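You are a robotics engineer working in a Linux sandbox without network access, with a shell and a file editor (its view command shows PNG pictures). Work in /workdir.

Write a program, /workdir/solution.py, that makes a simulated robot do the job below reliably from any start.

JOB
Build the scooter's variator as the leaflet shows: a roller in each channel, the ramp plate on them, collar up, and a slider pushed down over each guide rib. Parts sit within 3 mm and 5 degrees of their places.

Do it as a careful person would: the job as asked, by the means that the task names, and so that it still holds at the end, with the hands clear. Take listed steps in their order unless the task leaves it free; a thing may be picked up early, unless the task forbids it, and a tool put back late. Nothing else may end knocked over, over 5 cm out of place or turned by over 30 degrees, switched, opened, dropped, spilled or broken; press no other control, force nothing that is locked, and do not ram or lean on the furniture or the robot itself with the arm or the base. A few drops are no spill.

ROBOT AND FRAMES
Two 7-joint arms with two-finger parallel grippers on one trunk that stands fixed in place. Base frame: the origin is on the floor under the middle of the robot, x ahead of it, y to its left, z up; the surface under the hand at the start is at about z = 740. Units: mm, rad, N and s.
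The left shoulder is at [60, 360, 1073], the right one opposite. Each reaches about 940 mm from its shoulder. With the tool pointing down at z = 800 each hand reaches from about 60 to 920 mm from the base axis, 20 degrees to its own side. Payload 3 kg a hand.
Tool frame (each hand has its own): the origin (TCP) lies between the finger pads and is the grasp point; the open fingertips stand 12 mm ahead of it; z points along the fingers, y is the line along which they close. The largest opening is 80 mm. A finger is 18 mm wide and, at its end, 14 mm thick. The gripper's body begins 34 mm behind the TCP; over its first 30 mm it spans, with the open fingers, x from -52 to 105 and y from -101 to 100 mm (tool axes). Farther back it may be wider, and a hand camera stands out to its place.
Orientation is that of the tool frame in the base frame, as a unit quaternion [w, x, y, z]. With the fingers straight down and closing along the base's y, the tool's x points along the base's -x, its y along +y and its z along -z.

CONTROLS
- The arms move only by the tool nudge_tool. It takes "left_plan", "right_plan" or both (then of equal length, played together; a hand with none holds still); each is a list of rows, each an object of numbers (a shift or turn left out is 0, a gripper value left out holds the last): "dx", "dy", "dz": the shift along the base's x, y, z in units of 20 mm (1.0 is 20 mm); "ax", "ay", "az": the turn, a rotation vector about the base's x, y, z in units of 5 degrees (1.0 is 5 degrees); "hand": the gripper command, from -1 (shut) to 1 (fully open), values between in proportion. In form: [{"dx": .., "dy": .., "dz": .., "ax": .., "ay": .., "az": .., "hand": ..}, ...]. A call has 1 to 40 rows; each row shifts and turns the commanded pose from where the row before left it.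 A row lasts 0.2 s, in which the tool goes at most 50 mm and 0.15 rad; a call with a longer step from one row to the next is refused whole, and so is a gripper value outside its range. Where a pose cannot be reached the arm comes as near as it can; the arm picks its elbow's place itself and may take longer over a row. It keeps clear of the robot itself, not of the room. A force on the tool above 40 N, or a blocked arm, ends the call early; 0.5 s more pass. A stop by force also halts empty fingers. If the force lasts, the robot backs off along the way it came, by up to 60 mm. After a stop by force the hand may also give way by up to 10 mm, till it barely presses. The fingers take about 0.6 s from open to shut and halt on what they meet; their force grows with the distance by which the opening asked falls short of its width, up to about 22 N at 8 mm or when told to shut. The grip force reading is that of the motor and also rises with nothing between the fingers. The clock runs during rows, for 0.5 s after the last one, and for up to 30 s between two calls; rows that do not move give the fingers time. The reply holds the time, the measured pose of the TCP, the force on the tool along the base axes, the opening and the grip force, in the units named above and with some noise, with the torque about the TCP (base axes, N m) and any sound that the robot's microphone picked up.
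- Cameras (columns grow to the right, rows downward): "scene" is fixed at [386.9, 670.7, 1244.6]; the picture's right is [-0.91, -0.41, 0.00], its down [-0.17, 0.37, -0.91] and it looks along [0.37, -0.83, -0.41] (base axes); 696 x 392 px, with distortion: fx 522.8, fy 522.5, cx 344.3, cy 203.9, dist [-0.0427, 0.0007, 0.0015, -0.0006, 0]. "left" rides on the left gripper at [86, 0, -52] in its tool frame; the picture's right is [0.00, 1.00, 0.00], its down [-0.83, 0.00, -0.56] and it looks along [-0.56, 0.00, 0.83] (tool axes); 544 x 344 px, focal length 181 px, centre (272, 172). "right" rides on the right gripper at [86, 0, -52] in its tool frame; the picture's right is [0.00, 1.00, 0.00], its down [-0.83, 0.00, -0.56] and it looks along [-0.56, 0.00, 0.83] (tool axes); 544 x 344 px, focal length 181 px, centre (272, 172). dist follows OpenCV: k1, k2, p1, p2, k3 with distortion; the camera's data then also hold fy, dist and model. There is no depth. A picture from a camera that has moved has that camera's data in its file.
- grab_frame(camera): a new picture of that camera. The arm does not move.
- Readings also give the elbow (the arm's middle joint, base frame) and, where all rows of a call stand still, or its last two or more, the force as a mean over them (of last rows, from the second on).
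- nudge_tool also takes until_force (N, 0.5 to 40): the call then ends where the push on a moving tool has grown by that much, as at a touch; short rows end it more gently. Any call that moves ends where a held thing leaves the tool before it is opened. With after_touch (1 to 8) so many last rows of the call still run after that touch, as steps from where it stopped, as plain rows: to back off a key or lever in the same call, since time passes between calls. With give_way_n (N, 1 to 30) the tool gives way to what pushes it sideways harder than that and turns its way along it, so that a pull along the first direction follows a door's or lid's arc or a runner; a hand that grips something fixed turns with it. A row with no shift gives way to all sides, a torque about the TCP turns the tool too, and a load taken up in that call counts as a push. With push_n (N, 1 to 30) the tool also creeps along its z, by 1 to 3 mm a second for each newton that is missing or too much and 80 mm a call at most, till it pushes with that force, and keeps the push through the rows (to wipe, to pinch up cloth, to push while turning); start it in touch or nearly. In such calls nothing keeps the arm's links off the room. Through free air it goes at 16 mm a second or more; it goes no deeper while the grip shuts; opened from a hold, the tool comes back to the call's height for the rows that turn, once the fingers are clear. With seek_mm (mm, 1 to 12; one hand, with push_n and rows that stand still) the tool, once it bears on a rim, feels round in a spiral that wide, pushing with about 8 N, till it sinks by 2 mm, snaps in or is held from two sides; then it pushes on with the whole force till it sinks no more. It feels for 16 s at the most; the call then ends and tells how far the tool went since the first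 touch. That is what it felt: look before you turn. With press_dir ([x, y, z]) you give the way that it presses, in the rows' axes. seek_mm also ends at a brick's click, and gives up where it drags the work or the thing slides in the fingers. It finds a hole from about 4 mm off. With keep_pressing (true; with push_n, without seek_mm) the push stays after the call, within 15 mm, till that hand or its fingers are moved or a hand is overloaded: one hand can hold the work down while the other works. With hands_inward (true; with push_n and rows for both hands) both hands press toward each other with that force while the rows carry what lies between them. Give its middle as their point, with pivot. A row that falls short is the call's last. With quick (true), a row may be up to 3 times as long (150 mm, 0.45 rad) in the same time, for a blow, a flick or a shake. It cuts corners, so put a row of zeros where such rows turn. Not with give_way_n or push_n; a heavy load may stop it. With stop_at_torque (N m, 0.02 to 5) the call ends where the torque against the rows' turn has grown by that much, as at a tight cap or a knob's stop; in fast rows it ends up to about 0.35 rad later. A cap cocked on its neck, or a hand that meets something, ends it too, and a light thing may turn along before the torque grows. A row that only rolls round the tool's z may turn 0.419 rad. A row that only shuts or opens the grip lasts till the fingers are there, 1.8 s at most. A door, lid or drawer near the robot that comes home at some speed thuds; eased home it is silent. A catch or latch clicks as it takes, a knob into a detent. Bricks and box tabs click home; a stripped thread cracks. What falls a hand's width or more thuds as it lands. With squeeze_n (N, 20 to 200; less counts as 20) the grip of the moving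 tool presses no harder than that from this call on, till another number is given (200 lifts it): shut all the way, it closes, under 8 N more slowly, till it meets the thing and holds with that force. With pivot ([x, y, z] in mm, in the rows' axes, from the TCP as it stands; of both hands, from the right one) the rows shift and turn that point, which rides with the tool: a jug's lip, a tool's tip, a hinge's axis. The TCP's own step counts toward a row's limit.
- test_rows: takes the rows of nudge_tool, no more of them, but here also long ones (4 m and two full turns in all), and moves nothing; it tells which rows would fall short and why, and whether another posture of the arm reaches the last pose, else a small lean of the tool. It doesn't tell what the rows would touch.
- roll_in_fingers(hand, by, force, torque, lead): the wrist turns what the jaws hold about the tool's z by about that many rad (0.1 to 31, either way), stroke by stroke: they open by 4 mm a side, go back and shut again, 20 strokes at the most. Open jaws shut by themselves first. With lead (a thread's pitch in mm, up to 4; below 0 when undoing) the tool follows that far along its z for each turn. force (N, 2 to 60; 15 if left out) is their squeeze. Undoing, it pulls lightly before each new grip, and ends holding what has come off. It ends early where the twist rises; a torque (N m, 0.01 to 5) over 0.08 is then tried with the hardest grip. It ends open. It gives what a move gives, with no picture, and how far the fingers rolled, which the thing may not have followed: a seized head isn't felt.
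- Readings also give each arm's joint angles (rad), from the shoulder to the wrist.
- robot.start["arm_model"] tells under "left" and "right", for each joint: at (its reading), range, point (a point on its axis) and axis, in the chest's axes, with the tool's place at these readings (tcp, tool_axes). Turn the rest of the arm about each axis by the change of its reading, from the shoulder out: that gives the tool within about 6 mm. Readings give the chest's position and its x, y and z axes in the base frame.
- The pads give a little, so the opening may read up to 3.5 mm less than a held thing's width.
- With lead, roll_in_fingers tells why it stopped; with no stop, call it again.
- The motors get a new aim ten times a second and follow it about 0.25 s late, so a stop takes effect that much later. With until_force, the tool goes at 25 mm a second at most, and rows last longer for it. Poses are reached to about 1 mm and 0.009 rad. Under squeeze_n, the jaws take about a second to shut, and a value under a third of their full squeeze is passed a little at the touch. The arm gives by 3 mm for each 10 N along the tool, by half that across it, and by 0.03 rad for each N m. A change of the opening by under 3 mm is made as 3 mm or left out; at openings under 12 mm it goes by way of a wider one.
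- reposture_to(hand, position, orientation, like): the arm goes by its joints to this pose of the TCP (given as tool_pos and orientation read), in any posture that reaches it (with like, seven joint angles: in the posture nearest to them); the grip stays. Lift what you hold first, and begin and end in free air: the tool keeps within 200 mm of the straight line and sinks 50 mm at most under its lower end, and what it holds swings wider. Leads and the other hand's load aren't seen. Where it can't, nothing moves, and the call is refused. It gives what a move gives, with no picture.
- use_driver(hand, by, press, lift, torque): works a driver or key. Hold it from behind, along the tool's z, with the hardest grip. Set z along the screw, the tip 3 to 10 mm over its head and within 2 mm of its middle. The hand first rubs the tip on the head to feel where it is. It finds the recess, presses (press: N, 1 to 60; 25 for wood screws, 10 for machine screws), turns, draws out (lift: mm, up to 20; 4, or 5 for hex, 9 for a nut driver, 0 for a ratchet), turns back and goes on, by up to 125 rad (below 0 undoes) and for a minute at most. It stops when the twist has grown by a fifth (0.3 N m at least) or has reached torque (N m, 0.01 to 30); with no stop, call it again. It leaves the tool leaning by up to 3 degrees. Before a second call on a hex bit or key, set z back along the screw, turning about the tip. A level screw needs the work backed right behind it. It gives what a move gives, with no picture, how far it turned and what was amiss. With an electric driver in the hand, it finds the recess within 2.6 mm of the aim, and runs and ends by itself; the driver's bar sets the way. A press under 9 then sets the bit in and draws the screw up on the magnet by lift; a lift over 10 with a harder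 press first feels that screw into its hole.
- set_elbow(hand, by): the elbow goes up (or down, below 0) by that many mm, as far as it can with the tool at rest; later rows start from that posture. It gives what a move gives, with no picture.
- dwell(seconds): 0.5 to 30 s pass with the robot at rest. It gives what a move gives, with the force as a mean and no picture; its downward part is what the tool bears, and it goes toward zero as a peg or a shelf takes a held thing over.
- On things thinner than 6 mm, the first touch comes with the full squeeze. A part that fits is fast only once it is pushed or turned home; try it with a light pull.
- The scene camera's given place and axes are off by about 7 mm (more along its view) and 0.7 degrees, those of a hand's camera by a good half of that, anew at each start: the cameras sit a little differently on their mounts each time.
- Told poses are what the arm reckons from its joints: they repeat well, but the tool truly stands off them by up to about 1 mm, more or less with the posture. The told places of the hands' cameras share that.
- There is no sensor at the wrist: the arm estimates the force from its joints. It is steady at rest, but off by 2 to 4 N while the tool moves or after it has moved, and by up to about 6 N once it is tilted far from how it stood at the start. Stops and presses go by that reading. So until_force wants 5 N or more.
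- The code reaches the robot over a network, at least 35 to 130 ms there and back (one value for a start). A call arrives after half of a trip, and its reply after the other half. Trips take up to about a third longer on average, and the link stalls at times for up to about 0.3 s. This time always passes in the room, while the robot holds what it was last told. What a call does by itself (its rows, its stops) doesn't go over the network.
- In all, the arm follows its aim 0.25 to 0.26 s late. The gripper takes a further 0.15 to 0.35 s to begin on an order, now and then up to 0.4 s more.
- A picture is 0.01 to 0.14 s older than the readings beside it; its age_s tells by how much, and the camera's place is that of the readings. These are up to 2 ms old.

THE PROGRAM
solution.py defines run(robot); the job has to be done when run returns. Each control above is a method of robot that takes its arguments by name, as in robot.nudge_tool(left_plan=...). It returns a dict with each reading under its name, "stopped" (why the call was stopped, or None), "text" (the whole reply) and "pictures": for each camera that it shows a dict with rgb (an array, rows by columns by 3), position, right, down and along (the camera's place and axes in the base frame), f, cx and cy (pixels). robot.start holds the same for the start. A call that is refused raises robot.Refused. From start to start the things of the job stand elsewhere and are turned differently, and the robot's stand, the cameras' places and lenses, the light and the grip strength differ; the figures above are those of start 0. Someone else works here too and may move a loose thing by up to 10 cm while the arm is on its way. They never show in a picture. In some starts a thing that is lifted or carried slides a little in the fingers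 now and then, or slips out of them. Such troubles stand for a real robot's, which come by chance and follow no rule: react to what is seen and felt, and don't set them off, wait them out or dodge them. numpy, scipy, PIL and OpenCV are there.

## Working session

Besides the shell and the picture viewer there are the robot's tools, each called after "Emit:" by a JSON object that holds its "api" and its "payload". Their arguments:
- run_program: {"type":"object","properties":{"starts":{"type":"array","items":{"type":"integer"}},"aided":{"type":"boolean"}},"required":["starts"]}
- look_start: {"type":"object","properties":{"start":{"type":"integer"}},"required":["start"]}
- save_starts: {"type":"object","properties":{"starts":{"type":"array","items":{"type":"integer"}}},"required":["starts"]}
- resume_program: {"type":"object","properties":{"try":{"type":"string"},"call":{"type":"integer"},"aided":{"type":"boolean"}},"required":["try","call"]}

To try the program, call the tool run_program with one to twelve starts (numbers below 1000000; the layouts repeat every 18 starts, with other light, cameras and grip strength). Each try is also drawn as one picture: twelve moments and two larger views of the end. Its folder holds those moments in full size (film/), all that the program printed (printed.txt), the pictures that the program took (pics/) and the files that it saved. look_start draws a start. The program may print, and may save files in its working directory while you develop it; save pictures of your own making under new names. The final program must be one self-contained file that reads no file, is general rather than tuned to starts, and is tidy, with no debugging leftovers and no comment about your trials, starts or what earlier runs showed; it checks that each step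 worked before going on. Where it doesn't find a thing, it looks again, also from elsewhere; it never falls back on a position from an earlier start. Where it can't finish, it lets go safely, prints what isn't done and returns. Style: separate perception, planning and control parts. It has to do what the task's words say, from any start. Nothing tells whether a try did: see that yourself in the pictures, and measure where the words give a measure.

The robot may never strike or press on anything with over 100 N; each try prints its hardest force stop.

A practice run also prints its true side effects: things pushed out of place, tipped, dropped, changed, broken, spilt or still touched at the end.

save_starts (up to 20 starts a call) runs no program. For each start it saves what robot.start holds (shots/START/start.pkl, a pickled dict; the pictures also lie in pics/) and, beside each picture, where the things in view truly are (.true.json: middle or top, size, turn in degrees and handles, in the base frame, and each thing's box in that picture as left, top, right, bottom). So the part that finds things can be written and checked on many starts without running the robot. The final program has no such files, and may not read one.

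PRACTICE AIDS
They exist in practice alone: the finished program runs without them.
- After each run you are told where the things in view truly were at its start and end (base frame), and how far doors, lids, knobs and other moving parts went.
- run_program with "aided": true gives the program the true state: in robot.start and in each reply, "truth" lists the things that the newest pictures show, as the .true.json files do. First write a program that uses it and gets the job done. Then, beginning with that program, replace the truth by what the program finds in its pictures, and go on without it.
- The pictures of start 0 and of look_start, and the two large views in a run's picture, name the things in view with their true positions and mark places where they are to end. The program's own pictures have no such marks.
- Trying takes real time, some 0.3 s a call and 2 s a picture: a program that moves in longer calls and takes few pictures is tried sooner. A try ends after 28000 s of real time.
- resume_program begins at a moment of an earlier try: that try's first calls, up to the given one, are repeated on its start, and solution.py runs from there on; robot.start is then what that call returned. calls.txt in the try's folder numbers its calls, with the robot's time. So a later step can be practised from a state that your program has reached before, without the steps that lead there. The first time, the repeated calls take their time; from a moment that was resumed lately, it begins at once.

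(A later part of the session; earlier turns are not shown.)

```bash
cd /workdir; cat src/50_planning.py
```

```text
# --------------------------------------------------------------------------------------
# Planning: reach and clearance
# --------------------------------------------------------------------------------------

SHOULDERS = {"left": np.array([60.0, 360, 1073]), "right": np.array([60.0, -360, 1073])}
TWIST_MIDDLE, TWIST_RANGE = {"left": -45.0, "right": 45.0}, 152.0
FLANGE_BACK, WRIST_OFFSET, WRIST_REACH, REACH_MARGIN = 207.0, 88.0, 719.4, 8.0
FINGERTIP, FINGER_PLAY, WIDEST = 12.0, 6.0, 80


def tool_pose(position, roll, lean=0.0):
    """Roll is the heading that the camera looks toward; a lean above 0 lowers the camera's side."""
    return shift(*position) @ turn("z", roll) @ turn("y", -lean) @ np.diag([-1.0, 1, -1, 1])


def lean_of(tools):
    return np.degrees(np.arctan2(-tools[..., 2, 0], -tools[..., 2, 2]))


def flange_of(tools):
    return tools[..., :3, 3] - FLANGE_BACK * tools[..., :3, 2]


def heading_to(side, points):
    ahead = points - SHOULDERS[side]
    return np.degrees(np.arctan2(ahead[..., 1], ahead[..., 0]))


def twist_of(side, tools):
    """How far the last joint is from the middle of its range."""
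    roll = np.degrees(np.arctan2(-tools[..., 0, 1], tools[..., 1, 1]))
    return wrapped(roll - heading_to(side, flange_of(tools)) - TWIST_MIDDLE[side])


def spare_reach(side, tools):
    ahead = flange_of(tools) - SHOULDERS[side]
    depth = np.sum(ahead * tools[..., :3, 2], -1)
    across = np.linalg.norm(ahead - depth[..., None] * tools[..., :3, 2], axis=-1)
    return WRIST_REACH - np.hypot(depth, across - WRIST_OFFSET)


def posture_cost(side, tools):
    """How awkward these tool poses are for an arm; infinite where it cannot take them."""
    spare, twist = spare_reach(side, tools), np.abs(twist_of(side, tools))
    cost = np.maximum(0, 30 - spare) / 30 + np.maximum(0, twist - 120) / 30
    return np.where((spare > REACH_MARGIN) & (twist < TWIST_RANGE), cost, np.inf)


def skin_points(corners, spacing):
    """Points spread over the hull of these corners."""
    points = []
    for a, b, c in corners[ConvexHull(corners).simplices]:
        count = int(2 * np.linalg.norm([b - a, c - a, c - b], axis=1).max() / spacing) + 1
        u, v = np.nonzero(np.add.outer(np.arange(count + 1), np.arange(count + 1)) <= count)
        points.append(a + np.outer(u / count, b - a) + np.outer(v / count, c - a))
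    points = np.vstack([corners, *points])
    return points[np.unique(np.round(points / spacing), axis=0, return_index=True)[1]]


def hand_body_points():
    """The palm with its cable box, the camera with its bracket, and the wrist, in the tool frame."""
    solids = ([box_corners((-17, 17), (-93, 93), [-34]), box_corners((-20, 20), (-102, 102), (-44, -100)),
               ring_points(33, -80)],
              [box_corners((-52, -20), (-16, 16), (-45, -80))],
              [box_corners((77, 90), (-16, 16), [-47]), box_corners((60, 105), (-16, 16), (-61, -80))],
              [box_corners([20], (-8, 8), (-82, -96)), box_corners([64], (-8, 8), (-65, -79))],
              [ring_points(50, -100), ring_points(62, -150), ring_points(62, -200)])
    return np.vstack([skin_points(np.vstack(solid), spacing) for solid, spacing in zip(solids, (7, 6, 7, 7, 30))])


@functools.lru_cache(None)
def finger_points(narrowest, widest):
    """What the fingers sweep between two openings: their tips, and the rest of them."""
    inner, outer = narrowest / 2, widest / 2
    tip = skin_points(np.vstack([box_corners((-8.8, 8.8), (inner, outer + 14.6), (-6, 9.5)),
                                 box_corners((-6, 6), (inner, outer + 14.6), [FINGERTIP])]), 2.0)
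    rest = skin_points(np.vstack([box_corners((-9, 9), (inner + 8, outer + 15.5), [-6]),
                                  box_corners((-10.5, 10.5), (inner + 11, outer + 25.5), (-23, -34))]), 5.0)
    return tuple(np.vstack([points, points * [1, -1, 1]]) for points in (tip, rest))


HAND_BODY = hand_body_points()


class Terrain:
    """The height of everything that stands about, on a grid of 1 mm."""

    CORNER, CELLS = np.array([250.0, -800.0]), (1000, 1600)

    def __init__(self, things, beneath=None):
        self.heights = np.zeros(self.CELLS, np.float32) if beneath is None else beneath.heights.copy()
        self.widened = {}
        for shape, pose in things:
            for corners, planes in zip(shape.corners, shape.planes):
                self._stamp(apply(pose, corners), planes @ inverse(pose))

    def _stamp(self, corners, planes):
        low = np.clip(np.floor(corners[:, :2].min(0) - self.CORNER), 0, self.CELLS).astype(int)
        high = np.clip(np.ceil(corners[:, :2].max(0) - self.CORNER) + 1, 0, self.CELLS).astype(int)
        x, y = np.ix_(*(np.arange(a, b) + c for a, b, c in zip(low, high, self.CORNER)))
        top = np.full((x.size, y.size), corners[:, 2].max())
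        bottom = np.full(top.shape, corners[:, 2].min())
        for a, b, c, d in planes:
            level = (0.3 * np.hypot(a, b) - d - a * x - b * y) / (c if abs(c) > 1e-6 else 1e-6)
            if c > -1e-6:
                top = np.minimum(top, level)
            else:
                bottom = np.maximum(bottom, level)
        patch = self.heights[low[0]:high[0], low[1]:high[1]]
        np.maximum(patch, np.where(top >= bottom, top, 0), out=patch)

    def height(self, points, radius=0):
        """The greatest height within that radius of each point."""
        if radius not in self.widened:
            disc = cv2.getStructuringElement(cv2.MORPH_ELLIPSE, (2 * radius + 1,) * 2)
            self.widened[radius] = cv2.dilate(self.heights, disc)
        i, j = (np.clip(np.rint(points[..., k] - self.CORNER[k]), 0, self.CELLS[k] - 1).astype(int)
                for k in (0, 1))
        return self.widened[radius][i, j]

    def room_under(self, poses, points, radius):
        """How far these points, placed at each of the poses, are above the terrain."""
        rooms = [np.zeros(0)]
        for first in range(0, len(poses), 200):
            some = poses[first:first + 200]
            places = points @ np.swapaxes(some[:, :3, :3], 1, 2) + some[:, None, :3, 3]
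            rooms.append((places[..., 2] - self.height(places, radius)).min(1))
        return np.concatenate(rooms)

    def room_for_hand(self, tools, narrowest, widest, radius=1, least=0.0):
        """How far the hand could go down from each pose, with that much room beside the fingertips.

        Answers below the least are only rough.
        """
        tips, fingers = finger_points(round(narrowest), round(widest))
        room = self.room_under(tools, HAND_BODY, radius + 5) - 3
        for points, more in ((fingers, 2), (tips, 0)):
            open_ones = room > least
            room[open_ones] = np.minimum(room[open_ones], self.room_under(tools[open_ones], points, radius + more))
        return room


class HollowTerrain(Terrain):
    """The terrain as it is for what comes in from the side, and so may pass under the pulley's eaves."""

    def __init__(self, things, beneath, pulley):
        super().__init__(things, beneath)
        self.foot = pulley[:3, 3]
        self.floor = Terrain([(PEDESTAL, pulley)] + [(shape, pose) for shape, pose in things
                                                     if pose[2, 3] < self.foot[2] + EAVES_HEIGHT and shape is not PULLEY],
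                             beneath)

    def height(self, points, radius=0):
        x, y, z = np.moveaxis(points - self.foot, -1, 0)
        under = z + radius + 1 < EAVES_HEIGHT - EAVES_SLOPE * np.maximum(PULLEY_RADIUS - np.hypot(x, y), 0)
        return np.where(under, self.floor.height(points, radius), super().height(points, radius))


def crossing(side, start, end):
    """Tool poses from start to end that keep the wrist in reach and its last joint in range."""
    ends = np.array([start, end])
    flanges, twists, leans = flange_of(ends), twist_of(side, ends), lean_of(ends)
    count = int(max(np.linalg.norm(flanges[1] - flanges[0]) / 30, apart(start[:3, 3], end[:3, 3]) / 30,
                    abs(twists[1] - twists[0]) / 7, abs(leans[1] - leans[0]) / 7)) + 1
    poses = []
    for share in np.linspace(0, 1, count + 1)[1:-1]:
        mix = np.array([1 - share, share])
        flange = mix @ flanges
        pose = tool_pose(flange, heading_to(side, flange) + TWIST_MIDDLE[side] + mix @ twists, mix @ leans)
        pose = pose @ shift(z=FLANGE_BACK)
        pose[2, 3] = mix @ ends[:, 2, 3]
        poses.append(pose)
    return np.array([start, *poses, end])


def plan_path(side, start, end, terrain, gaps, load=None, margin=10.0):
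    """The poses from start to end, in one arch that is no higher than the hand and the points of its load need."""
    poses = crossing(side, start, end)
    if load is not None:
        poses[1:-1, 2, 3] = min(start[2, 3], end[2, 3])
    dense = np.array([[moved_to(near, (a + share * (b - a))[:3, 3])
                       for share, near in ((0, a), (0.33, a), (0.67, b), (1, b))] for a, b in zip(poses, poses[1:])])
    dense = dense.reshape(-1, 4, 4)
    room = terrain.room_for_hand(dense, min(gaps), max(gaps), radius=8, least=-np.inf)
    if load is not None:
        room = np.minimum(room, terrain.room_under(dense, load, 8))
    needs = np.where(room < margin, dense[:, 2, 3] + margin - room, 0).reshape(-1, 4).max(1)
    needs = np.maximum(np.r_[needs, 0], np.r_[0, needs])
    arch = np.minimum(np.maximum.accumulate(needs), np.maximum.accumulate(needs[::-1])[::-1])
    poses[:, 2, 3] = np.maximum(poses[:, 2, 3], arch)
    return poses


def load_points(kind, held):
    """Points on a held part, in the tool frame."""
    return apply(held, skin_points(np.vstack(SHAPES[kind].corners), 8))


def camera_pose(eye, roll, lean):
    """The tool's pose that puts the camera there."""
    return tool_pose(eye, roll, lean) @ shift(*-NOMINAL_MOUNT[:3, 3])


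def plan_looks(target, terrain, things, starts, gap, baseline=70.0):
    """An arm and two tool poses, side by side, from which its camera sees the target closely.

    starts holds the pose of each arm. Where no look is possible, there are no poses.
    """
    tools, costs = [], []
    for roll, lean, slant, distance in itertools.product(range(0, 360, 20), (24, 12, 0, -15, -30), (-10, 5, 22, 40, 58),
                                                         (85, 105, 135, 175)):
        if 2 <= slant - lean <= 48:
            eye = apply(shift(*target) @ turn("z", roll) @ turn("y", -slant), distance * UP)
            tools.append([camera_pose(eye, roll, lean) @ shift(y=s * baseline / 2) for s in (-1, 1)])
            costs.append(distance / 30 + abs(lean) / 40 + abs(slant - 28) / 40)
    tools = np.array(tools)
    room = terrain.room_for_hand(tools.reshape(-1, 4, 4), gap, gap, radius=6).reshape(-1, 2).min(1)
    options = []
    for side, start in starts.items():
        detour = (np.abs(twist_of(side, tools[:, 0]) - twist_of(side, start)) / 200
                  + np.linalg.norm(tools[:, 0, :3, 3] - start[:3, 3], axis=1) / 400)
        totals = np.where(room > 8, costs, np.inf) + posture_cost(side, tools).sum(1) + detour
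        options += [(total, side, pair) for total, pair in zip(totals, tools) if np.isfinite(total)]
    around, best = target + ring_points(9, -3, 6), (np.inf, None, [])
    screens = [(shape, inverse(pose)) for shape, pose in things if apart(pose[:3, 3], target) < 150]
    for total, side, pair in sorted(options, key=lambda option: option[0]):
        if total >= best[0]:
            break
        for eye in (pair @ NOMINAL_MOUNT)[:, :3, 3]:
            total += 4 * np.any([shape.blocks(apply(back, around), apply(back, eye)) for shape, back in screens], 0).mean()
        if total < best[0]:
            best = total, side, sorted(pair, key=lambda tool: apart(tool[:3, 3], starts[side][:3, 3]))
    return best[1:]


def plan_top_view(side, start, eye, terrain, gap):
    """The pose nearest to the start that holds the camera at the eye, looking down."""
    tools = np.array([camera_pose(eye, roll, lean) for roll in range(0, 360, 15) for lean in (-15, -25, -35)])
    costs = (posture_cost(side, tools) + np.abs(twist_of(side, tools) - twist_of(side, start)) / 100
             + np.maximum(0, lean_of(tools) + 25) / 10)
    costs[terrain.room_for_hand(tools, gap, gap, radius=6) < 8] = np.inf
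    if not np.isfinite(costs.min()):
        raise Setback("there is no place to look from")
    return tools[costs.argmin()]
```

```bash
cd /workdir; cat src/80_job.py
```

```text
# --------------------------------------------------------------------------------------
# The job
# --------------------------------------------------------------------------------------

PARKED = {"left": tool_pose((440, 300, 1060), 0), "right": tool_pose((440, -300, 1060), 0)}
UNSEEN_BENCH = [block(box_corners((500, 1300), (-800, 800), (700, 850)))]
SURVEY_SHIFTS = ((0, 0), (-25, 70), (15, -70))
HOVER, ROUGHLY = 25.0, 20.0
LEAST_EYE_HEIGHT = 45.0     # over the rim: from lower down, the camera sees too little of the pulley
MOST_SETBACKS, MOST_IN_A_ROW, MOST_CARRIES = 30, 8, 70
PRESS_DEPTH, WIGGLE_RADII = 4.5, (0, 1.2, 1.2, 2.2, 1.2, 1.2, 0)


class Job:
    def __init__(self, robot):
        self.arms = {side: Arm(robot, side) for side in SIDES}
        self.scene, self.surveys, self.carries = None, 0, 0

    # Getting about

    def terrain(self):
        return self.scene.terrain() if self.scene else Terrain(UNSEEN_BENCH)

    def park(self, arm):
        goal = PARKED[arm.side]
        if apart(arm.aim[:3, 3], goal[:3, 3]) > ROUGHLY:
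            arm.follow(plan_path(arm.side, arm.aim, goal, self.terrain(), [arm.gap]), goal, tolerance=ROUGHLY)
        if arm.winding > 0.5:
            arm.unwind()

    def travel(self, arm, goal, gap=None, **options):
        """Takes one hand to the goal, with the other out of the way."""
        for other in self.arms.values():
            if other is not arm or (arm.winding > 1.2 and not arm.load):
                self.park(other)
        load = load_points(arm.load.kind, arm.load.held) if arm.load else None
        path = plan_path(arm.side, arm.aim, goal, self.terrain(), [arm.gap, gap or arm.gap], load)
        arm.follow(path, goal, gap, **options)

    def look_from(self, side, tool):
        self.travel(self.arms[side], tool, WIDEST, tolerance=ROUGHLY)
        return self.arms[side].look()

    def busy_side(self):
        return max(SIDES, key=lambda side: self.arms[side].aim[0, 3])

    # Taking stock

    def survey(self, board):
        """Views of the whole board from in front and from behind, taken from other places each time."""
        dx, dy = SURVEY_SHIFTS[self.surveys % len(SURVEY_SHIFTS)]
        self.surveys += 1
        stations = [(board[0, 3] + x + dx, board[1, 3] + y + dy, roll, lean)
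                    for x, roll, lean, ys in ((-110, 0, -20, (-190, 0, 190)), (86, 180, -25, (190, 0, -190))) for y in ys]
        return [self.look_from(side, camera_pose((x, y, board[2, 3] + 196), roll, lean))
                for side in sorted(SIDES, key=lambda side: side != self.busy_side())
                for x, y, roll, lean in stations if (y >= 0) == (side == "left")]

    def explore(self):
        """Finds the work place, and how the cameras sit on the hands."""
        dx, dy = SURVEY_SHIFTS[self.surveys % len(SURVEY_SHIFTS)]
        views = [self.look_from(side, camera_pose((600 + dx, y + dy, 1060), 0, -15)) for side, y in zip(SIDES, (150, -150))]
        try:
            views += self.survey(find_board(views))
        except Setback:
            self.surveys += 1
            raise
        for arm in self.arms.values():
            own = [view for view in views if view.side == arm.side]
            arm.mount, support = calibrate_mount(own)
            if support < LEAST_SUPPORT:
                raise Setback(f"the {arm.side} camera does not show the fingers")
            for view in own:
                view.mount = arm.mount
        self.scene = Scene(views)
        return views

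    def inspect(self):
        """Looks into the pulley from above, from both sides of its post, and checks the seats."""
        scene, side, views = self.scene, self.busy_side(), []
        for offset in (-28, 28) if side == "right" else (28, -28):
            eye = scene.pulley[:3, 3] + (0, offset, RIM_TOP + 105)
            views.append(self.look_from(side, plan_top_view(side, self.arms[side].aim, eye, scene.terrain(), WIDEST)))
        scene.check_seats(views)
        return views

    def examine(self):
        """Looks closely at the parts that are known only roughly; those that are not there are forgotten."""
        scene = self.scene
        while rough := [part for part in scene.loose if not part.exact]:
            part = min(rough, key=lambda part: apart(part.pose[:3, 3], self.arms[self.busy_side()].aim[:3, 3]))
            side, tools = plan_looks(part.middle, scene.terrain(), scene.things(part),
                                     {side: arm.aim for side, arm in self.arms.items()}, WIDEST)
            views = [self.look_from(side, tool) for tool in tools]
            if not (views and scene.refine(part, views)) or scene.proves_seated(part, views):
                scene.forget(part)
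            for other in rough:
                if views and other is not part and scene.shown_closely(other, views):
                    scene.refine(other, views)

    def take_stock(self):
        """Finds all the parts; if some are missing, it looks again from elsewhere."""
        for _ in SURVEY_SHIFTS:
            from_above = self.inspect() if self.scene else None
            views = self.survey(self.scene.board) if self.scene else self.explore()
            self.scene.find_loose(views)
            self.examine()
            for kind in filter(self.scene.missing, LOOKS):
                from_above = from_above or self.inspect()
                self.scene.find_fallen(kind, from_above)
            if not any(map(self.scene.missing, SEATS)):
                return

    # Handling

    def pick(self, arm, leg):
        """Comes down beside or over the part, takes it, and lifts it."""
        part, way_out = leg.part, shift(*leg.way_out)
        part.exact = False
        self.travel(arm, shift(z=HOVER) @ way_out @ leg.picking_pose, leg.opening)
        if not self.scene.confirm(part, arm.look()):
            self.scene.forget(part)
            raise Setback(f"the {part.kind} is no longer where it was")
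        arm.settle_at(shift(z=14) @ way_out @ leg.picking_pose, 0.5)
        if arm.rise(-14, step=3, until_force=8):
            raise Setback(f"the hand touched something on its way down to the {part.kind}")
        entry = arm.aim
        try:
            if any(leg.way_out) and arm.move(inverse(way_out) @ entry, step=3, until_force=8):
                raise Setback(f"the hand touched something on its way in to the {part.kind}")
            self.grip(arm, leg)
        finally:
            if any(leg.way_out):
                arm.move(shift(z=2) @ entry, step=3)
        self.lift(arm, 15)

    def lift(self, arm, height):
        """Lifts the load; if it is stuck, or takes the pulley along, it is lowered again and let go."""
        kind = arm.load.kind
        slide = way_from_eaves(apply(arm.pose, load_points(kind, arm.load.held)), self.scene.pulley)
        if slide.any():
            arm.move(shift(*slide + 2 * UP) @ arm.aim, step=3, until_force=10)
        start = arm.pose
        over_pulley = self.scene.in_pulley(Part(kind, start @ arm.load.held))
        if arm.rise(height, step=3, until_force=7) or (over_pulley and not self.sight_pulley(arm)):
            arm.move(start, step=2, until_force=12)
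            arm.release()
            raise Setback(f"the {kind} is stuck")

    def sight_pulley(self, arm):
        """Looks past the load at the pulley, and tells whether it shows as it should."""
        view = arm.look()
        return self.scene.refit_pulley([view], not self.scene.free_seats("plate"),
                                       [(SHAPES[arm.load.kind], view.tool @ arm.load.held)])

    def grip(self, arm, leg):
        part = leg.part
        arm.shut()
        if arm.gap < LEAST_GAP or (leg.seat is not None and abs(arm.gap - leg.width) > 2.5):
            arm.release()
            raise Setback(f"the fingers did not get hold of the {part.kind}")
        held = inverse(leg.grasp)
        held[[0, 2], 3] = (inverse(arm.pose) @ part.pose)[[0, 2], 3]
        arm.load = Load(part.kind, held, leg.target if leg.seat is None else part.pose @ leg.turn)
        self.scene.loose.remove(part)

    def aim_at_seat(self, arm, leg, height):
        """Brings the part over its seat and looks; gives the tool's pose for any offset of the part from there."""
        scene, kind, held = self.scene, arm.load.kind, arm.load.held
        seat = SEATS[kind][leg.seat]
        tool = inverse(scene.pulley @ seat) @ leg.target @ inverse(held)
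        height = max(height, RIM_TOP + LEAST_EYE_HEIGHT - (seat @ tool @ arm.mount)[2, 3])
        self.travel(arm, shift(z=height) @ scene.pulley @ seat @ tool)
        if not self.sight_pulley(arm):
            raise Setback("the pulley does not show as it should")
        return lambda outward=0.0, up=0.0: scene.pulley @ seat @ shift(outward, 0, up) @ tool

    def seat_roller(self, arm, leg):
        over = self.aim_at_seat(arm, leg, 14)
        arm.settle_at(over(up=5), 0.25)
        if arm.rise(-5, step=1, until_force=8):
            raise Setback("the roller did not enter its channel")

    def seat_plate(self, arm, leg):
        over = self.aim_at_seat(arm, leg, 45)
        arm.settle_at(over(up=18), 0.4)
        if not arm.rise(-14, step=2, until_force=8):
            arm.rise(-8, step=0.7, until_force=6)
        if not self.work_down(arm, over(), 2.5):
            raise Setback("the plate did not go down onto the rollers")

    def seat_slider(self, arm, leg):
        """The slider comes down a little inside of the rib, moves out onto it, and is pushed home."""
        over = self.aim_at_seat(arm, leg, 35)
        arm.settle_at(over(-2.5, 22), 0.4)
        if arm.rise(-11, step=1.5, until_force=8):
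            raise Setback("the slider did not go over its rib")
        arm.move(shift(*(over(2.4) - over())[:3, 3]) @ arm.aim, step=1)
        arm.rise(-15, step=1, until_force=12)
        if not self.work_down(arm, over(), 1.0):
            raise Setback("the slider did not go down its rib")

    def work_down(self, arm, home, tolerance):
        """Presses the part down; where it catches short of home, the hand circles a little. Tells if it got there."""
        def at_height(z):
            return moved_to(arm.aim, [*arm.aim[:2, 3], z])

        for radius in WIGGLE_RADII:
            before = arm.pose[2, 3]
            pressing = at_height(before - PRESS_DEPTH)
            circle = ring_points(radius, 0, 9, 0, 359) if radius and before > home[2, 3] + tolerance else []
            arm.move(pressing, *(shift(*offset) @ pressing for offset in circle), pressing, step=1)
            if is_home := before - PRESS_DEPTH / 2 < arm.pose[2, 3] < home[2, 3] + tolerance:
                break
        arm.move(at_height(arm.pose[2, 3]))
        return is_home

    def set_down(self, arm):
        """Puts the load on its resting place and lets go."""
        load = arm.load
        goal = shift(z=0.3) @ load.home @ inverse(load.held)
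        self.travel(arm, shift(z=15) @ goal)
        arm.settle_at(shift(z=8) @ goal, 0.5)
        arm.rise(-8, step=1, until_force=6)
        self.scene.loose.append(Part(load.kind, load.home))
        arm.release()
        arm.rise(30)

    def carry(self, leg):
        arm, kind = self.arms[leg.side], leg.part.kind
        self.pick(arm, leg)
        if leg.seat is None:
            self.set_down(arm)
            return
        {"roller": self.seat_roller, "plate": self.seat_plate, "slider": self.seat_slider}[kind](arm, leg)
        arm.release()
        arm.rise(30)
        if not self.scene.check_seat(kind, leg.seat, [arm.look()]):
            self.inspect()
            if (kind, leg.seat) not in self.scene.seated:
                raise Setback(f"the {kind} does not sit in its place")

    def withdraw(self, arm):
        """Frees a hand after a setback: what it holds goes back, or else down onto whatever is under it."""
        with contextlib.suppress(Setback):
            if arm.load:
                arm.rise(3, step=1)
                self.lift(arm, 22)
                self.set_down(arm)
        if arm.load:
            arm.load = None
            arm.move(moved_to(arm.pose, np.append(arm.pose[:2, 3], BENCH_HEIGHT)), step=4, until_force=6)
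            arm.release()
        if arm.aim[2, 3] < BENCH_HEIGHT + 110:
            arm.rise(25, step=3)

    # The whole

    def assemble(self):
        """Carries part after part, in the leaflet's order, and looks over each stage before the next."""
        self.take_stock()
        scene = self.scene
        while kind := next(iter(self.undone()), None):
            self.carries += 1
            if self.carries > MOST_CARRIES or not scene.parts(kind):
                raise Setback(f"no {kind} is to be had")
            leg = plan_leg(kind, scene)
            self.carry(leg)
            self.examine()
            if leg.seat is None and scene.missing(kind):
                self.take_stock()
            elif scene.in_pulley(leg.part) or not scene.free_seats(kind):
                self.inspect()

    def undone(self):
        """For each kind of part, how many are not in their places."""
        counts = {kind: len(self.scene.free_seats(kind) if self.scene else SEATS[kind]) for kind in SEATS}
        return {kind: count for kind, count in counts.items() if count}

    def work(self):
        """Builds, and begins anew from what it sees after each setback, as long as that leads somewhere."""
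        left = []
        while len(left) < MOST_SETBACKS and (len(left) < MOST_IN_A_ROW or left[-1] < left[-MOST_IN_A_ROW]):
            try:
                return self.assemble()
            except Setback as setback:
                print(f"Setback: {setback}.")
                left.append(sum(self.undone().values()))
            for arm in self.arms.values():
                with contextlib.suppress(Setback):
                    self.withdraw(arm)


def run(robot):
    job = Job(robot)
    job.work()
    for arm in job.arms.values():
        with contextlib.suppress(Setback):
            job.park(arm)
    undone = ", ".join(f"{count} of {len(SEATS[kind])} {kind}(s)" for kind, count in job.undone().items())
    print(f"Not done; these are not in their places: {undone}." if undone else "The variator is built.")
```

```bash
cd /workdir; cat src/55_routes.py
```

```text
# --------------------------------------------------------------------------------------
# Planning: grasps, and the routes that take a part to its seat
# --------------------------------------------------------------------------------------

def pad_cover(tool, face):
    """The area of a face, given as points of 1 mm2 each, that lies under the pad."""
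    x, _, z = apply(inverse(tool), face).T
    return np.sum((np.abs(x) < 8.5) & (z < FINGERTIP - 0.3) & (z > -6) & (np.abs(x) + z < 17.7))


def face_points(half_width, half_height, round_off=False):
    x, z = np.meshgrid(np.arange(0.5 - half_width, half_width), np.arange(0.5 - half_height, half_height))
    points = np.stack([x, 0 * x, z], -1).reshape(-1, 3)
    return points[np.hypot(x, z).ravel() < half_width] if round_off else points


def grasps_across(width, frame, face, angles, depths, offsets=(0,)):
    """Grasps that close along the y of frame, turned about it; face is what the pads press on, in that frame."""
    for angle, depth, offset in itertools.product(angles, depths, offsets):
        tool = turn("y", angle) @ tool_pose((offset, 0, FINGERTIP - depth), 0)
        cover = pad_cover(tool, face)
        if cover >= min(38, 0.7 * len(face)):
            for end in (0, 180):
                yield frame @ tool @ turn("z", end), width, 150 / cover + abs(offset) / 10


class Grasps:
    """The ways to hold a part: the tool's poses in its frame, the widths, and how poor each hold is."""

    def __init__(self, likenesses, seating, *others):
        self.likenesses = np.array(likenesses)      # the turns that leave the part looking the same
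        seating = list(seating)
        self.tools, self.widths, self.costs = map(np.array, zip(*itertools.chain(seating, *others)))
        self.seating = np.arange(len(self.tools)) < len(seating)


AROUND = np.arange(0, 360, 7.5)
GRASPS = {
    "roller": Grasps([turn("z", end) @ turn("y", angle) for end in (0, 180) for angle in range(0, 360, 5)],
                     grasps_across(ROLLER_LENGTH, np.eye(4), face_points(8.5, 8.5, round_off=True), [0],
                                   (-4, -3, -2, -1, 0, 1), (0, -3.5, 3.5, -5, 5, -6.5, 6.5)),
                     grasps_across(2 * ROLLER_RADIUS, turn("z", 90), face_points(7, 3), AROUND, (3, 6))),
    "plate": Grasps([turn("z", angle) for angle in (0, 120, 240)],
                    (grasp for heading in range(0, 180, 15) for grasp in grasps_across(
                        2 * COLLAR_RADIUS, shift(z=9.5) @ turn("z", heading), face_points(5, 5),
                        np.arange(-24, 25, 6), (1, 3.5)))),
    "slider": Grasps([np.eye(4)],
                     grasps_across(17, shift(z=4.25), face_points(6, 4), AROUND, (0.5, 2, 3.2, 5.5, 8), (0, -4, 4)),
                     grasps_across(12, shift(z=4.25) @ turn("z", 90), face_points(8.5, 4), AROUND, (0.5, 3, 5.5, 8)),
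                     grasps_across(17, shift(1.7) @ turn("x", 90), face_points(4, 4), AROUND, (3, 5), (0, -4.5, 4.5)))}

# Where the fingers may leave a part, in the frame of its seat, and at what cost: a roller falls the last bit.
RELEASES = {"roller": [(shift(1.2, 0, 6), 0), (shift(1.2, 0, 7), 0.6), (shift(1.2, 0, 8.2), 2)],
            "plate": [(np.eye(4), 0)], "slider": [(shift(z=0.5), 0)]}
ROOM_TO_REST = {"roller": 32, "plate": 52, "slider": 32}
LEG_COST, EASY_LEG, LEAST_ROOM = 3.0, 14.0, 0.8
MOST_LEAN, SEATING_LEAN = 53.0, 28.0
BITES, MOST_TRIED = (-2, 1, 3, 5, 8, 12), 40000


def crowding(tools, width, terrain):
    """How tight it is for the hand at these poses; infinite where it does not fit."""
    room = terrain.room_for_hand(tools, width, width + FINGER_PLAY)
    costs = np.where(room > LEAST_ROOM, np.maximum(0, 2 - room) / 2, np.inf)
    free = np.isfinite(costs)
    costs[free] += terrain.room_for_hand(tools[free], width, width + FINGER_PLAY, 3) < LEAST_ROOM
    return costs


class Access:
    """What each grasp of a part at one pose costs each arm."""

    def __init__(self, kind, pose, terrain, seat=None, extra=0.0):
        grasps = GRASPS[kind]
        self.pose, self.seat = pose, seat
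        tools = (pose @ grasps.likenesses)[:, None] @ grasps.tools
        lean = np.abs(lean_of(tools))
        level = (np.abs(tools[..., 2, 1]) < 0.1) & (lean < MOST_LEAN if seat is None else grasps.seating & (lean < SEATING_LEAN))
        costs = np.full((len(SIDES),) + level.shape, np.inf)
        costs[:, level] = [posture_cost(side, tools[level]) for side in SIDES]
        for width in np.unique(grasps.widths):
            chosen = np.isfinite(costs.min(0)) & (grasps.widths == width)
            costs[:, chosen] += crowding(tools[chosen], width, terrain)
        costs += extra + lean / 30 + (lean / 25) ** 2
        self.costs, self.turns = costs.min(1), grasps.likenesses[costs.argmin(1)]


@dataclass
class Leg:
    """One carry: which arm takes the part how, and where it puts it."""
    part: Part
    side: str
    width: float
    turn: np.ndarray        # the likeness of the part, where it lies, that the grasp refers to
    grasp: np.ndarray       # the tool in the frame of that likeness
    target: np.ndarray      # the pose of that likeness when it is let go
    seat: int               # the number of the seat, or None for a stop on the way
    cost: float
    aside: float = 0.0      # how far the open hand stands off the part, along the closing line
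    way_out: tuple = (0.0, 0.0, 0.0)    # the level move from the picking pose to where the hand can rise

    @property
    def opening(self):
        return min(WIDEST, self.width + FINGER_PLAY + 2 * abs(self.aside))

    @property
    def picking_pose(self):
        return self.part.pose @ self.turn @ self.grasp @ shift(y=self.aside)


def cheapest_leg(part, source, targets, onward=0.0):
    """The best carry to one of the targets, after each of which the onward cost is still to pay."""
    grasps = GRASPS[part.kind]
    totals = np.array([target.costs for target in targets]) + np.reshape(onward, (-1, 1, 1)) + source.costs + grasps.costs
    number, side, grasp = np.unravel_index(totals.argmin(), totals.shape)
    target = targets[number]
    return Leg(part, SIDES[side], grasps.widths[grasp], source.turns[side, grasp], grasps.tools[grasp],
               target.pose @ target.turns[side, grasp], target.seat, totals.min() + LEG_COST)


def free_spots(scene, terrain, room, inset=22):
    """Places this far in from the board's near edge that have this much room around them."""
    spots = apply(scene.board, box_corners(np.linspace(-240, 240, 13), [inset - BOARD_SIZE[1] / 2], [0]))
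    return sorted(spots[terrain.height(spots, room) < scene.board[2, 3] + 1], key=lambda spot: abs(spot[1]))


def stopping_poses(part, scene, terrain):
    """Where a part can be set down to be taken anew, and at what cost: near the board's edge, or on a cradle."""
    spots = free_spots(scene, terrain, ROOM_TO_REST[part.kind])[:4]
    if part.kind == "roller":
        return [(pose, 0) for pose in scene.free_cradles()] + [
            (shift(*spot) @ turn("z", yaw) @ ROLLER_RESTS[0], 3) for spot in spots for yaw in range(0, 180, 30)]
    rests = SLIDER_RESTS[:5] if part.kind == "slider" else [np.eye(4)]
    return [(shift(*spot) @ turn("z", yaw) @ rest, 0) for spot in spots for rest in rests for yaw in range(0, 360, 30)]


def relayed_leg(part, source, seats, scene):
    """The first carry of the best route that sets the part down on the way, up to three times."""
    terrain = scene.terrain(part)
    stops = [Access(part.kind, pose, terrain, None, extra) for pose, extra in stopping_poses(part, scene, terrain)]
    if not stops:
        return None
    table, finish = np.array([stop.costs for stop in stops]), np.min([seat.costs for seat in seats], 0)
    for _ in range(3):
        onward = (table + finish + GRASPS[part.kind].costs).min((1, 2)) + LEG_COST
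        finish = np.minimum(finish, (table + onward[:, None, None]).min(0))
    return cheapest_leg(part, source, stops, onward)


def nips(part):
    """Tool poses from all sides, aslant too, whose fingertips just reach the part; and its widths there."""
    solids = SHAPES[part.kind].corners[:1 if part.kind == "plate" else None]
    bulk = np.vstack([skin_points(apply(part.pose, corners), 3) for corners in solids])
    angles = box_corners(range(0, 360, 3), np.arange(-48, 49, 1.5), range(-12, 13, 3))
    tools = np.tile(np.eye(4), (len(angles), 1, 1))
    tools[:, :3, :3] = Rotation.from_euler("ZYX", angles, degrees=True).as_matrix() * [-1, 1, -1]
    a, b = (bulk[(tools[:, :3, :3] @ [0, 4.5 * s, 1] @ bulk.T).argmin(1), None] @ tools[:, :3, :3] for s in (-1, 1))
    across = tools[:, :3, 1] @ bulk.T
    origins = np.c_[(a + b)[..., 0] / 2, (across.min(1) + across.max(1)) / 2, np.maximum(a, b)[..., 2] - FINGERTIP]
    tools[:, :3, 3] = np.einsum("nij,nj->ni", tools[:, :3, :3], origins)
    shifts = [(np.abs(a - b)[:, 0, 0] / 2 + abs(x) < 6.5, shift(x)) for x in (-5, -2.5, 0, 2.5, 5)]
    return (np.concatenate([tools[fits] @ offset for fits, offset in shifts]),
            np.concatenate([np.ptp(across, axis=1)[fits] for fits, _ in shifts]))


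def way_from_eaves(points, pulley):
    """The level move, away from the pulley, after which none of these points is under its eaves."""
    offsets = points - pulley[:3, 3]
    depth = PULLEY_RADIUS + 2 - np.hypot(*offsets[offsets[:, 2] < EAVES_HEIGHT, :2].T).min(initial=np.inf)
    return max(depth, 0) * unit(offsets.mean(0) * [1, 1, 0])


def way_out(leg, scene, hollow, solid):
    """The shortest level move, across the closing line, that frees hand and part from under the pulley's eaves."""
    if scene.in_pulley(leg.part):
        return np.zeros(3)
    tool, lift = leg.picking_pose, shift(z=3)
    way = unit(np.cross(tool[:3, 1], UP))
    way *= np.copysign(1, way @ (tool - scene.pulley)[:3, 3])
    poses = np.array([shift(*(length * way)) @ tool for length in range(0, 61, 6)])
    hand = np.vstack([HAND_BODY, *finger_points(round(leg.opening), round(leg.opening))])
    load = load_points(leg.part.kind, inverse(leg.grasp))
    passable = (hollow.room_under(poses, hand, 0) > -0.5) & (hollow.room_under(lift @ poses, load, 0) > 0)
    passable[0] = True
    free = solid.room_under(lift @ poses, np.vstack([hand, load]), 0) > 0
    ends = np.nonzero(free & np.logical_and.accumulate(passable))[0]
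    return None if not len(ends) else way * (6 * ends[0] + 4 * (ends[0] > 0))


def tight_holds(part, scene):
    """The best holds, with scant margins, on a part that none of the usual grasps reaches.

    Where only one finger gets near, the hand stands aside and sweeps the part in as it shuts. The bite
    is how far the fingertips pass the part's widest points; a poor one may only upset the part.
    """
    whole, rest = (HollowTerrain(scene.things(without), scene.ground, scene.pulley) for without in (None, part))
    solid = scene.terrain(part)
    centred, widths = nips(part)
    off_centre = np.abs(np.sum((part.middle - centred[:, :3, 3]) * centred[:, :3, 0], 1))
    flaws = (widths / 6 + off_centre / 6 + 5 * np.abs(centred[:, 2, 1]) + np.abs(lean_of(centred)) / 40
             + np.random.uniform(0, 0.6, len(centred)))
    narrowest, sweep_cost = round(widths.min()), 0.5 if scene.in_pulley(part) else 0.05
    for opening, way in itertools.product((narrowest + 7, narrowest + 12, 46, 62, WIDEST), (-1, 1)):
        asides = way * (opening - FINGER_PLAY + 1 - widths) / 2
        fingers, swept = np.vstack(finger_points(opening, opening)), finger_points(narrowest, opening)[0]
        tried = np.random.permutation(np.nonzero(way * asides > 0)[0])
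        for bite in BITES:
            tools = centred[tried]
            tools[:, :3, 3] += asides[tried, None] * tools[:, :3, 1] + bite * tools[:, :3, 2]
            spares = np.array([np.where(np.abs(twist_of(side, tools)) < TWIST_RANGE, spare_reach(side, tools), 0)
                               for side in SIDES])
            margins = spares.max(0, initial=0)
            margins[np.nonzero(margins > 1)[0][MOST_TRIED:]] = 0
            for terrain, points, radius, grace in ((rest, HAND_BODY[::25], 2, 0), (whole, fingers[::25], 0, 1.5),
                                                   (rest, HAND_BODY[::5], 2, 0), (whole, fingers[::4], 0, 1.5),
                                                   (rest, swept[::9], 1, 2)):
                left = margins > 1
                margins[left] = np.minimum(margins[left], terrain.room_under(tools[left], points, radius) + grace)
            costs = np.maximum(0, 5 - margins) + 8 * np.exp(-bite / 4) + sweep_cost * np.abs(asides[tried]) + flaws[tried]
            for i in np.nonzero(margins > 1)[0][np.argsort(costs[margins > 1])[:8]]:
                leg = Leg(part, SIDES[spares[:, i].argmax()], widths[tried[i]], np.eye(4),
                          inverse(part.pose) @ centred[tried[i]] @ shift(z=bite), None, None, costs[i], asides[tried[i]])
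                leg.way_out = way_out(leg, scene, rest, solid)
                if leg.way_out is not None and spare_reach(leg.side, shift(*leg.way_out) @ tools[i]) > 1:
                    yield leg
            tried = tried[margins > 1]


def first_fetching_leg(parts, scene):
    """A carry that takes one of these parts out of a tight spot and sets it down in the open."""
    for part in parts:
        terrain = scene.terrain(part)
        depth = part.pose[2, 3] - apply(part.pose, np.vstack(SHAPES[part.kind].corners))[:, 2].min()
        places = [place for inset in (75, 50, 22) for place in free_spots(scene, terrain, ROOM_TO_REST[part.kind], inset)]
        for leg in sorted(tight_holds(part, scene), key=lambda leg: leg.cost):
            for place in places:
                leg.target = moved_to(part.pose, place + depth * UP)
                tools = (leg.target @ leg.grasp)[None]
                if (np.isfinite(posture_cost(leg.side, tools))
                        and terrain.room_for_hand(tools, leg.width, leg.width + FINGER_PLAY, 2) > 0):
                    return leg
    raise Setback(f"there is no way to take hold of the {parts[0].kind}")


def seat_accesses(kind, number, scene, terrain):
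    return [Access(kind, scene.pulley @ SEATS[kind][number] @ release, terrain, number, extra)
            for release, extra in RELEASES[kind]]


def cost_if_last(leg, source, scene):
    """What that carry would cost with all the other seats filled."""
    kind = leg.part.kind
    others = [(SHAPES[kind], scene.pulley @ seat) for number, seat in enumerate(SEATS[kind]) if number != leg.seat]
    return cheapest_leg(leg.part, source, seat_accesses(kind, leg.seat, scene, Terrain(others, scene.terrain()))).cost


def plan_leg(kind, scene):
    """The next carry. Parts and seats are paired off, and the pair that can least wait goes first."""
    fallen = sorted(filter(scene.in_pulley, scene.loose), key=lambda part: -part.middle[2])
    if fallen:
        return first_fetching_leg(fallen, scene)
    parts, terrain = scene.parts(kind), scene.terrain()
    sources = [Access(kind, part.pose, scene.terrain(part)) for part in parts]
    seats = [seat_accesses(kind, number, scene, terrain) for number in scene.free_seats(kind)]
    direct = [[cheapest_leg(part, source, seat) for seat in seats] for part, source in zip(parts, sources)]
    pairs = zip(*linear_sum_assignment([[min(leg.cost, 2 * EASY_LEG) for leg in legs] for legs in direct]))
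    easy = [(direct[i][j], sources[i]) for i, j in pairs if direct[i][j].cost < EASY_LEG]
    if easy:
        return max(easy, key=lambda pair: (cost_if_last(*pair, scene), pair[0].cost))[0]
    for part, source, own in zip(parts, sources, direct):
        best = min(filter(None, own + [relayed_leg(part, source, sum(seats, []), scene)]), key=lambda leg: leg.cost)
        if np.isfinite(best.cost):
            return best
    return first_fetching_leg(parts, scene)
```

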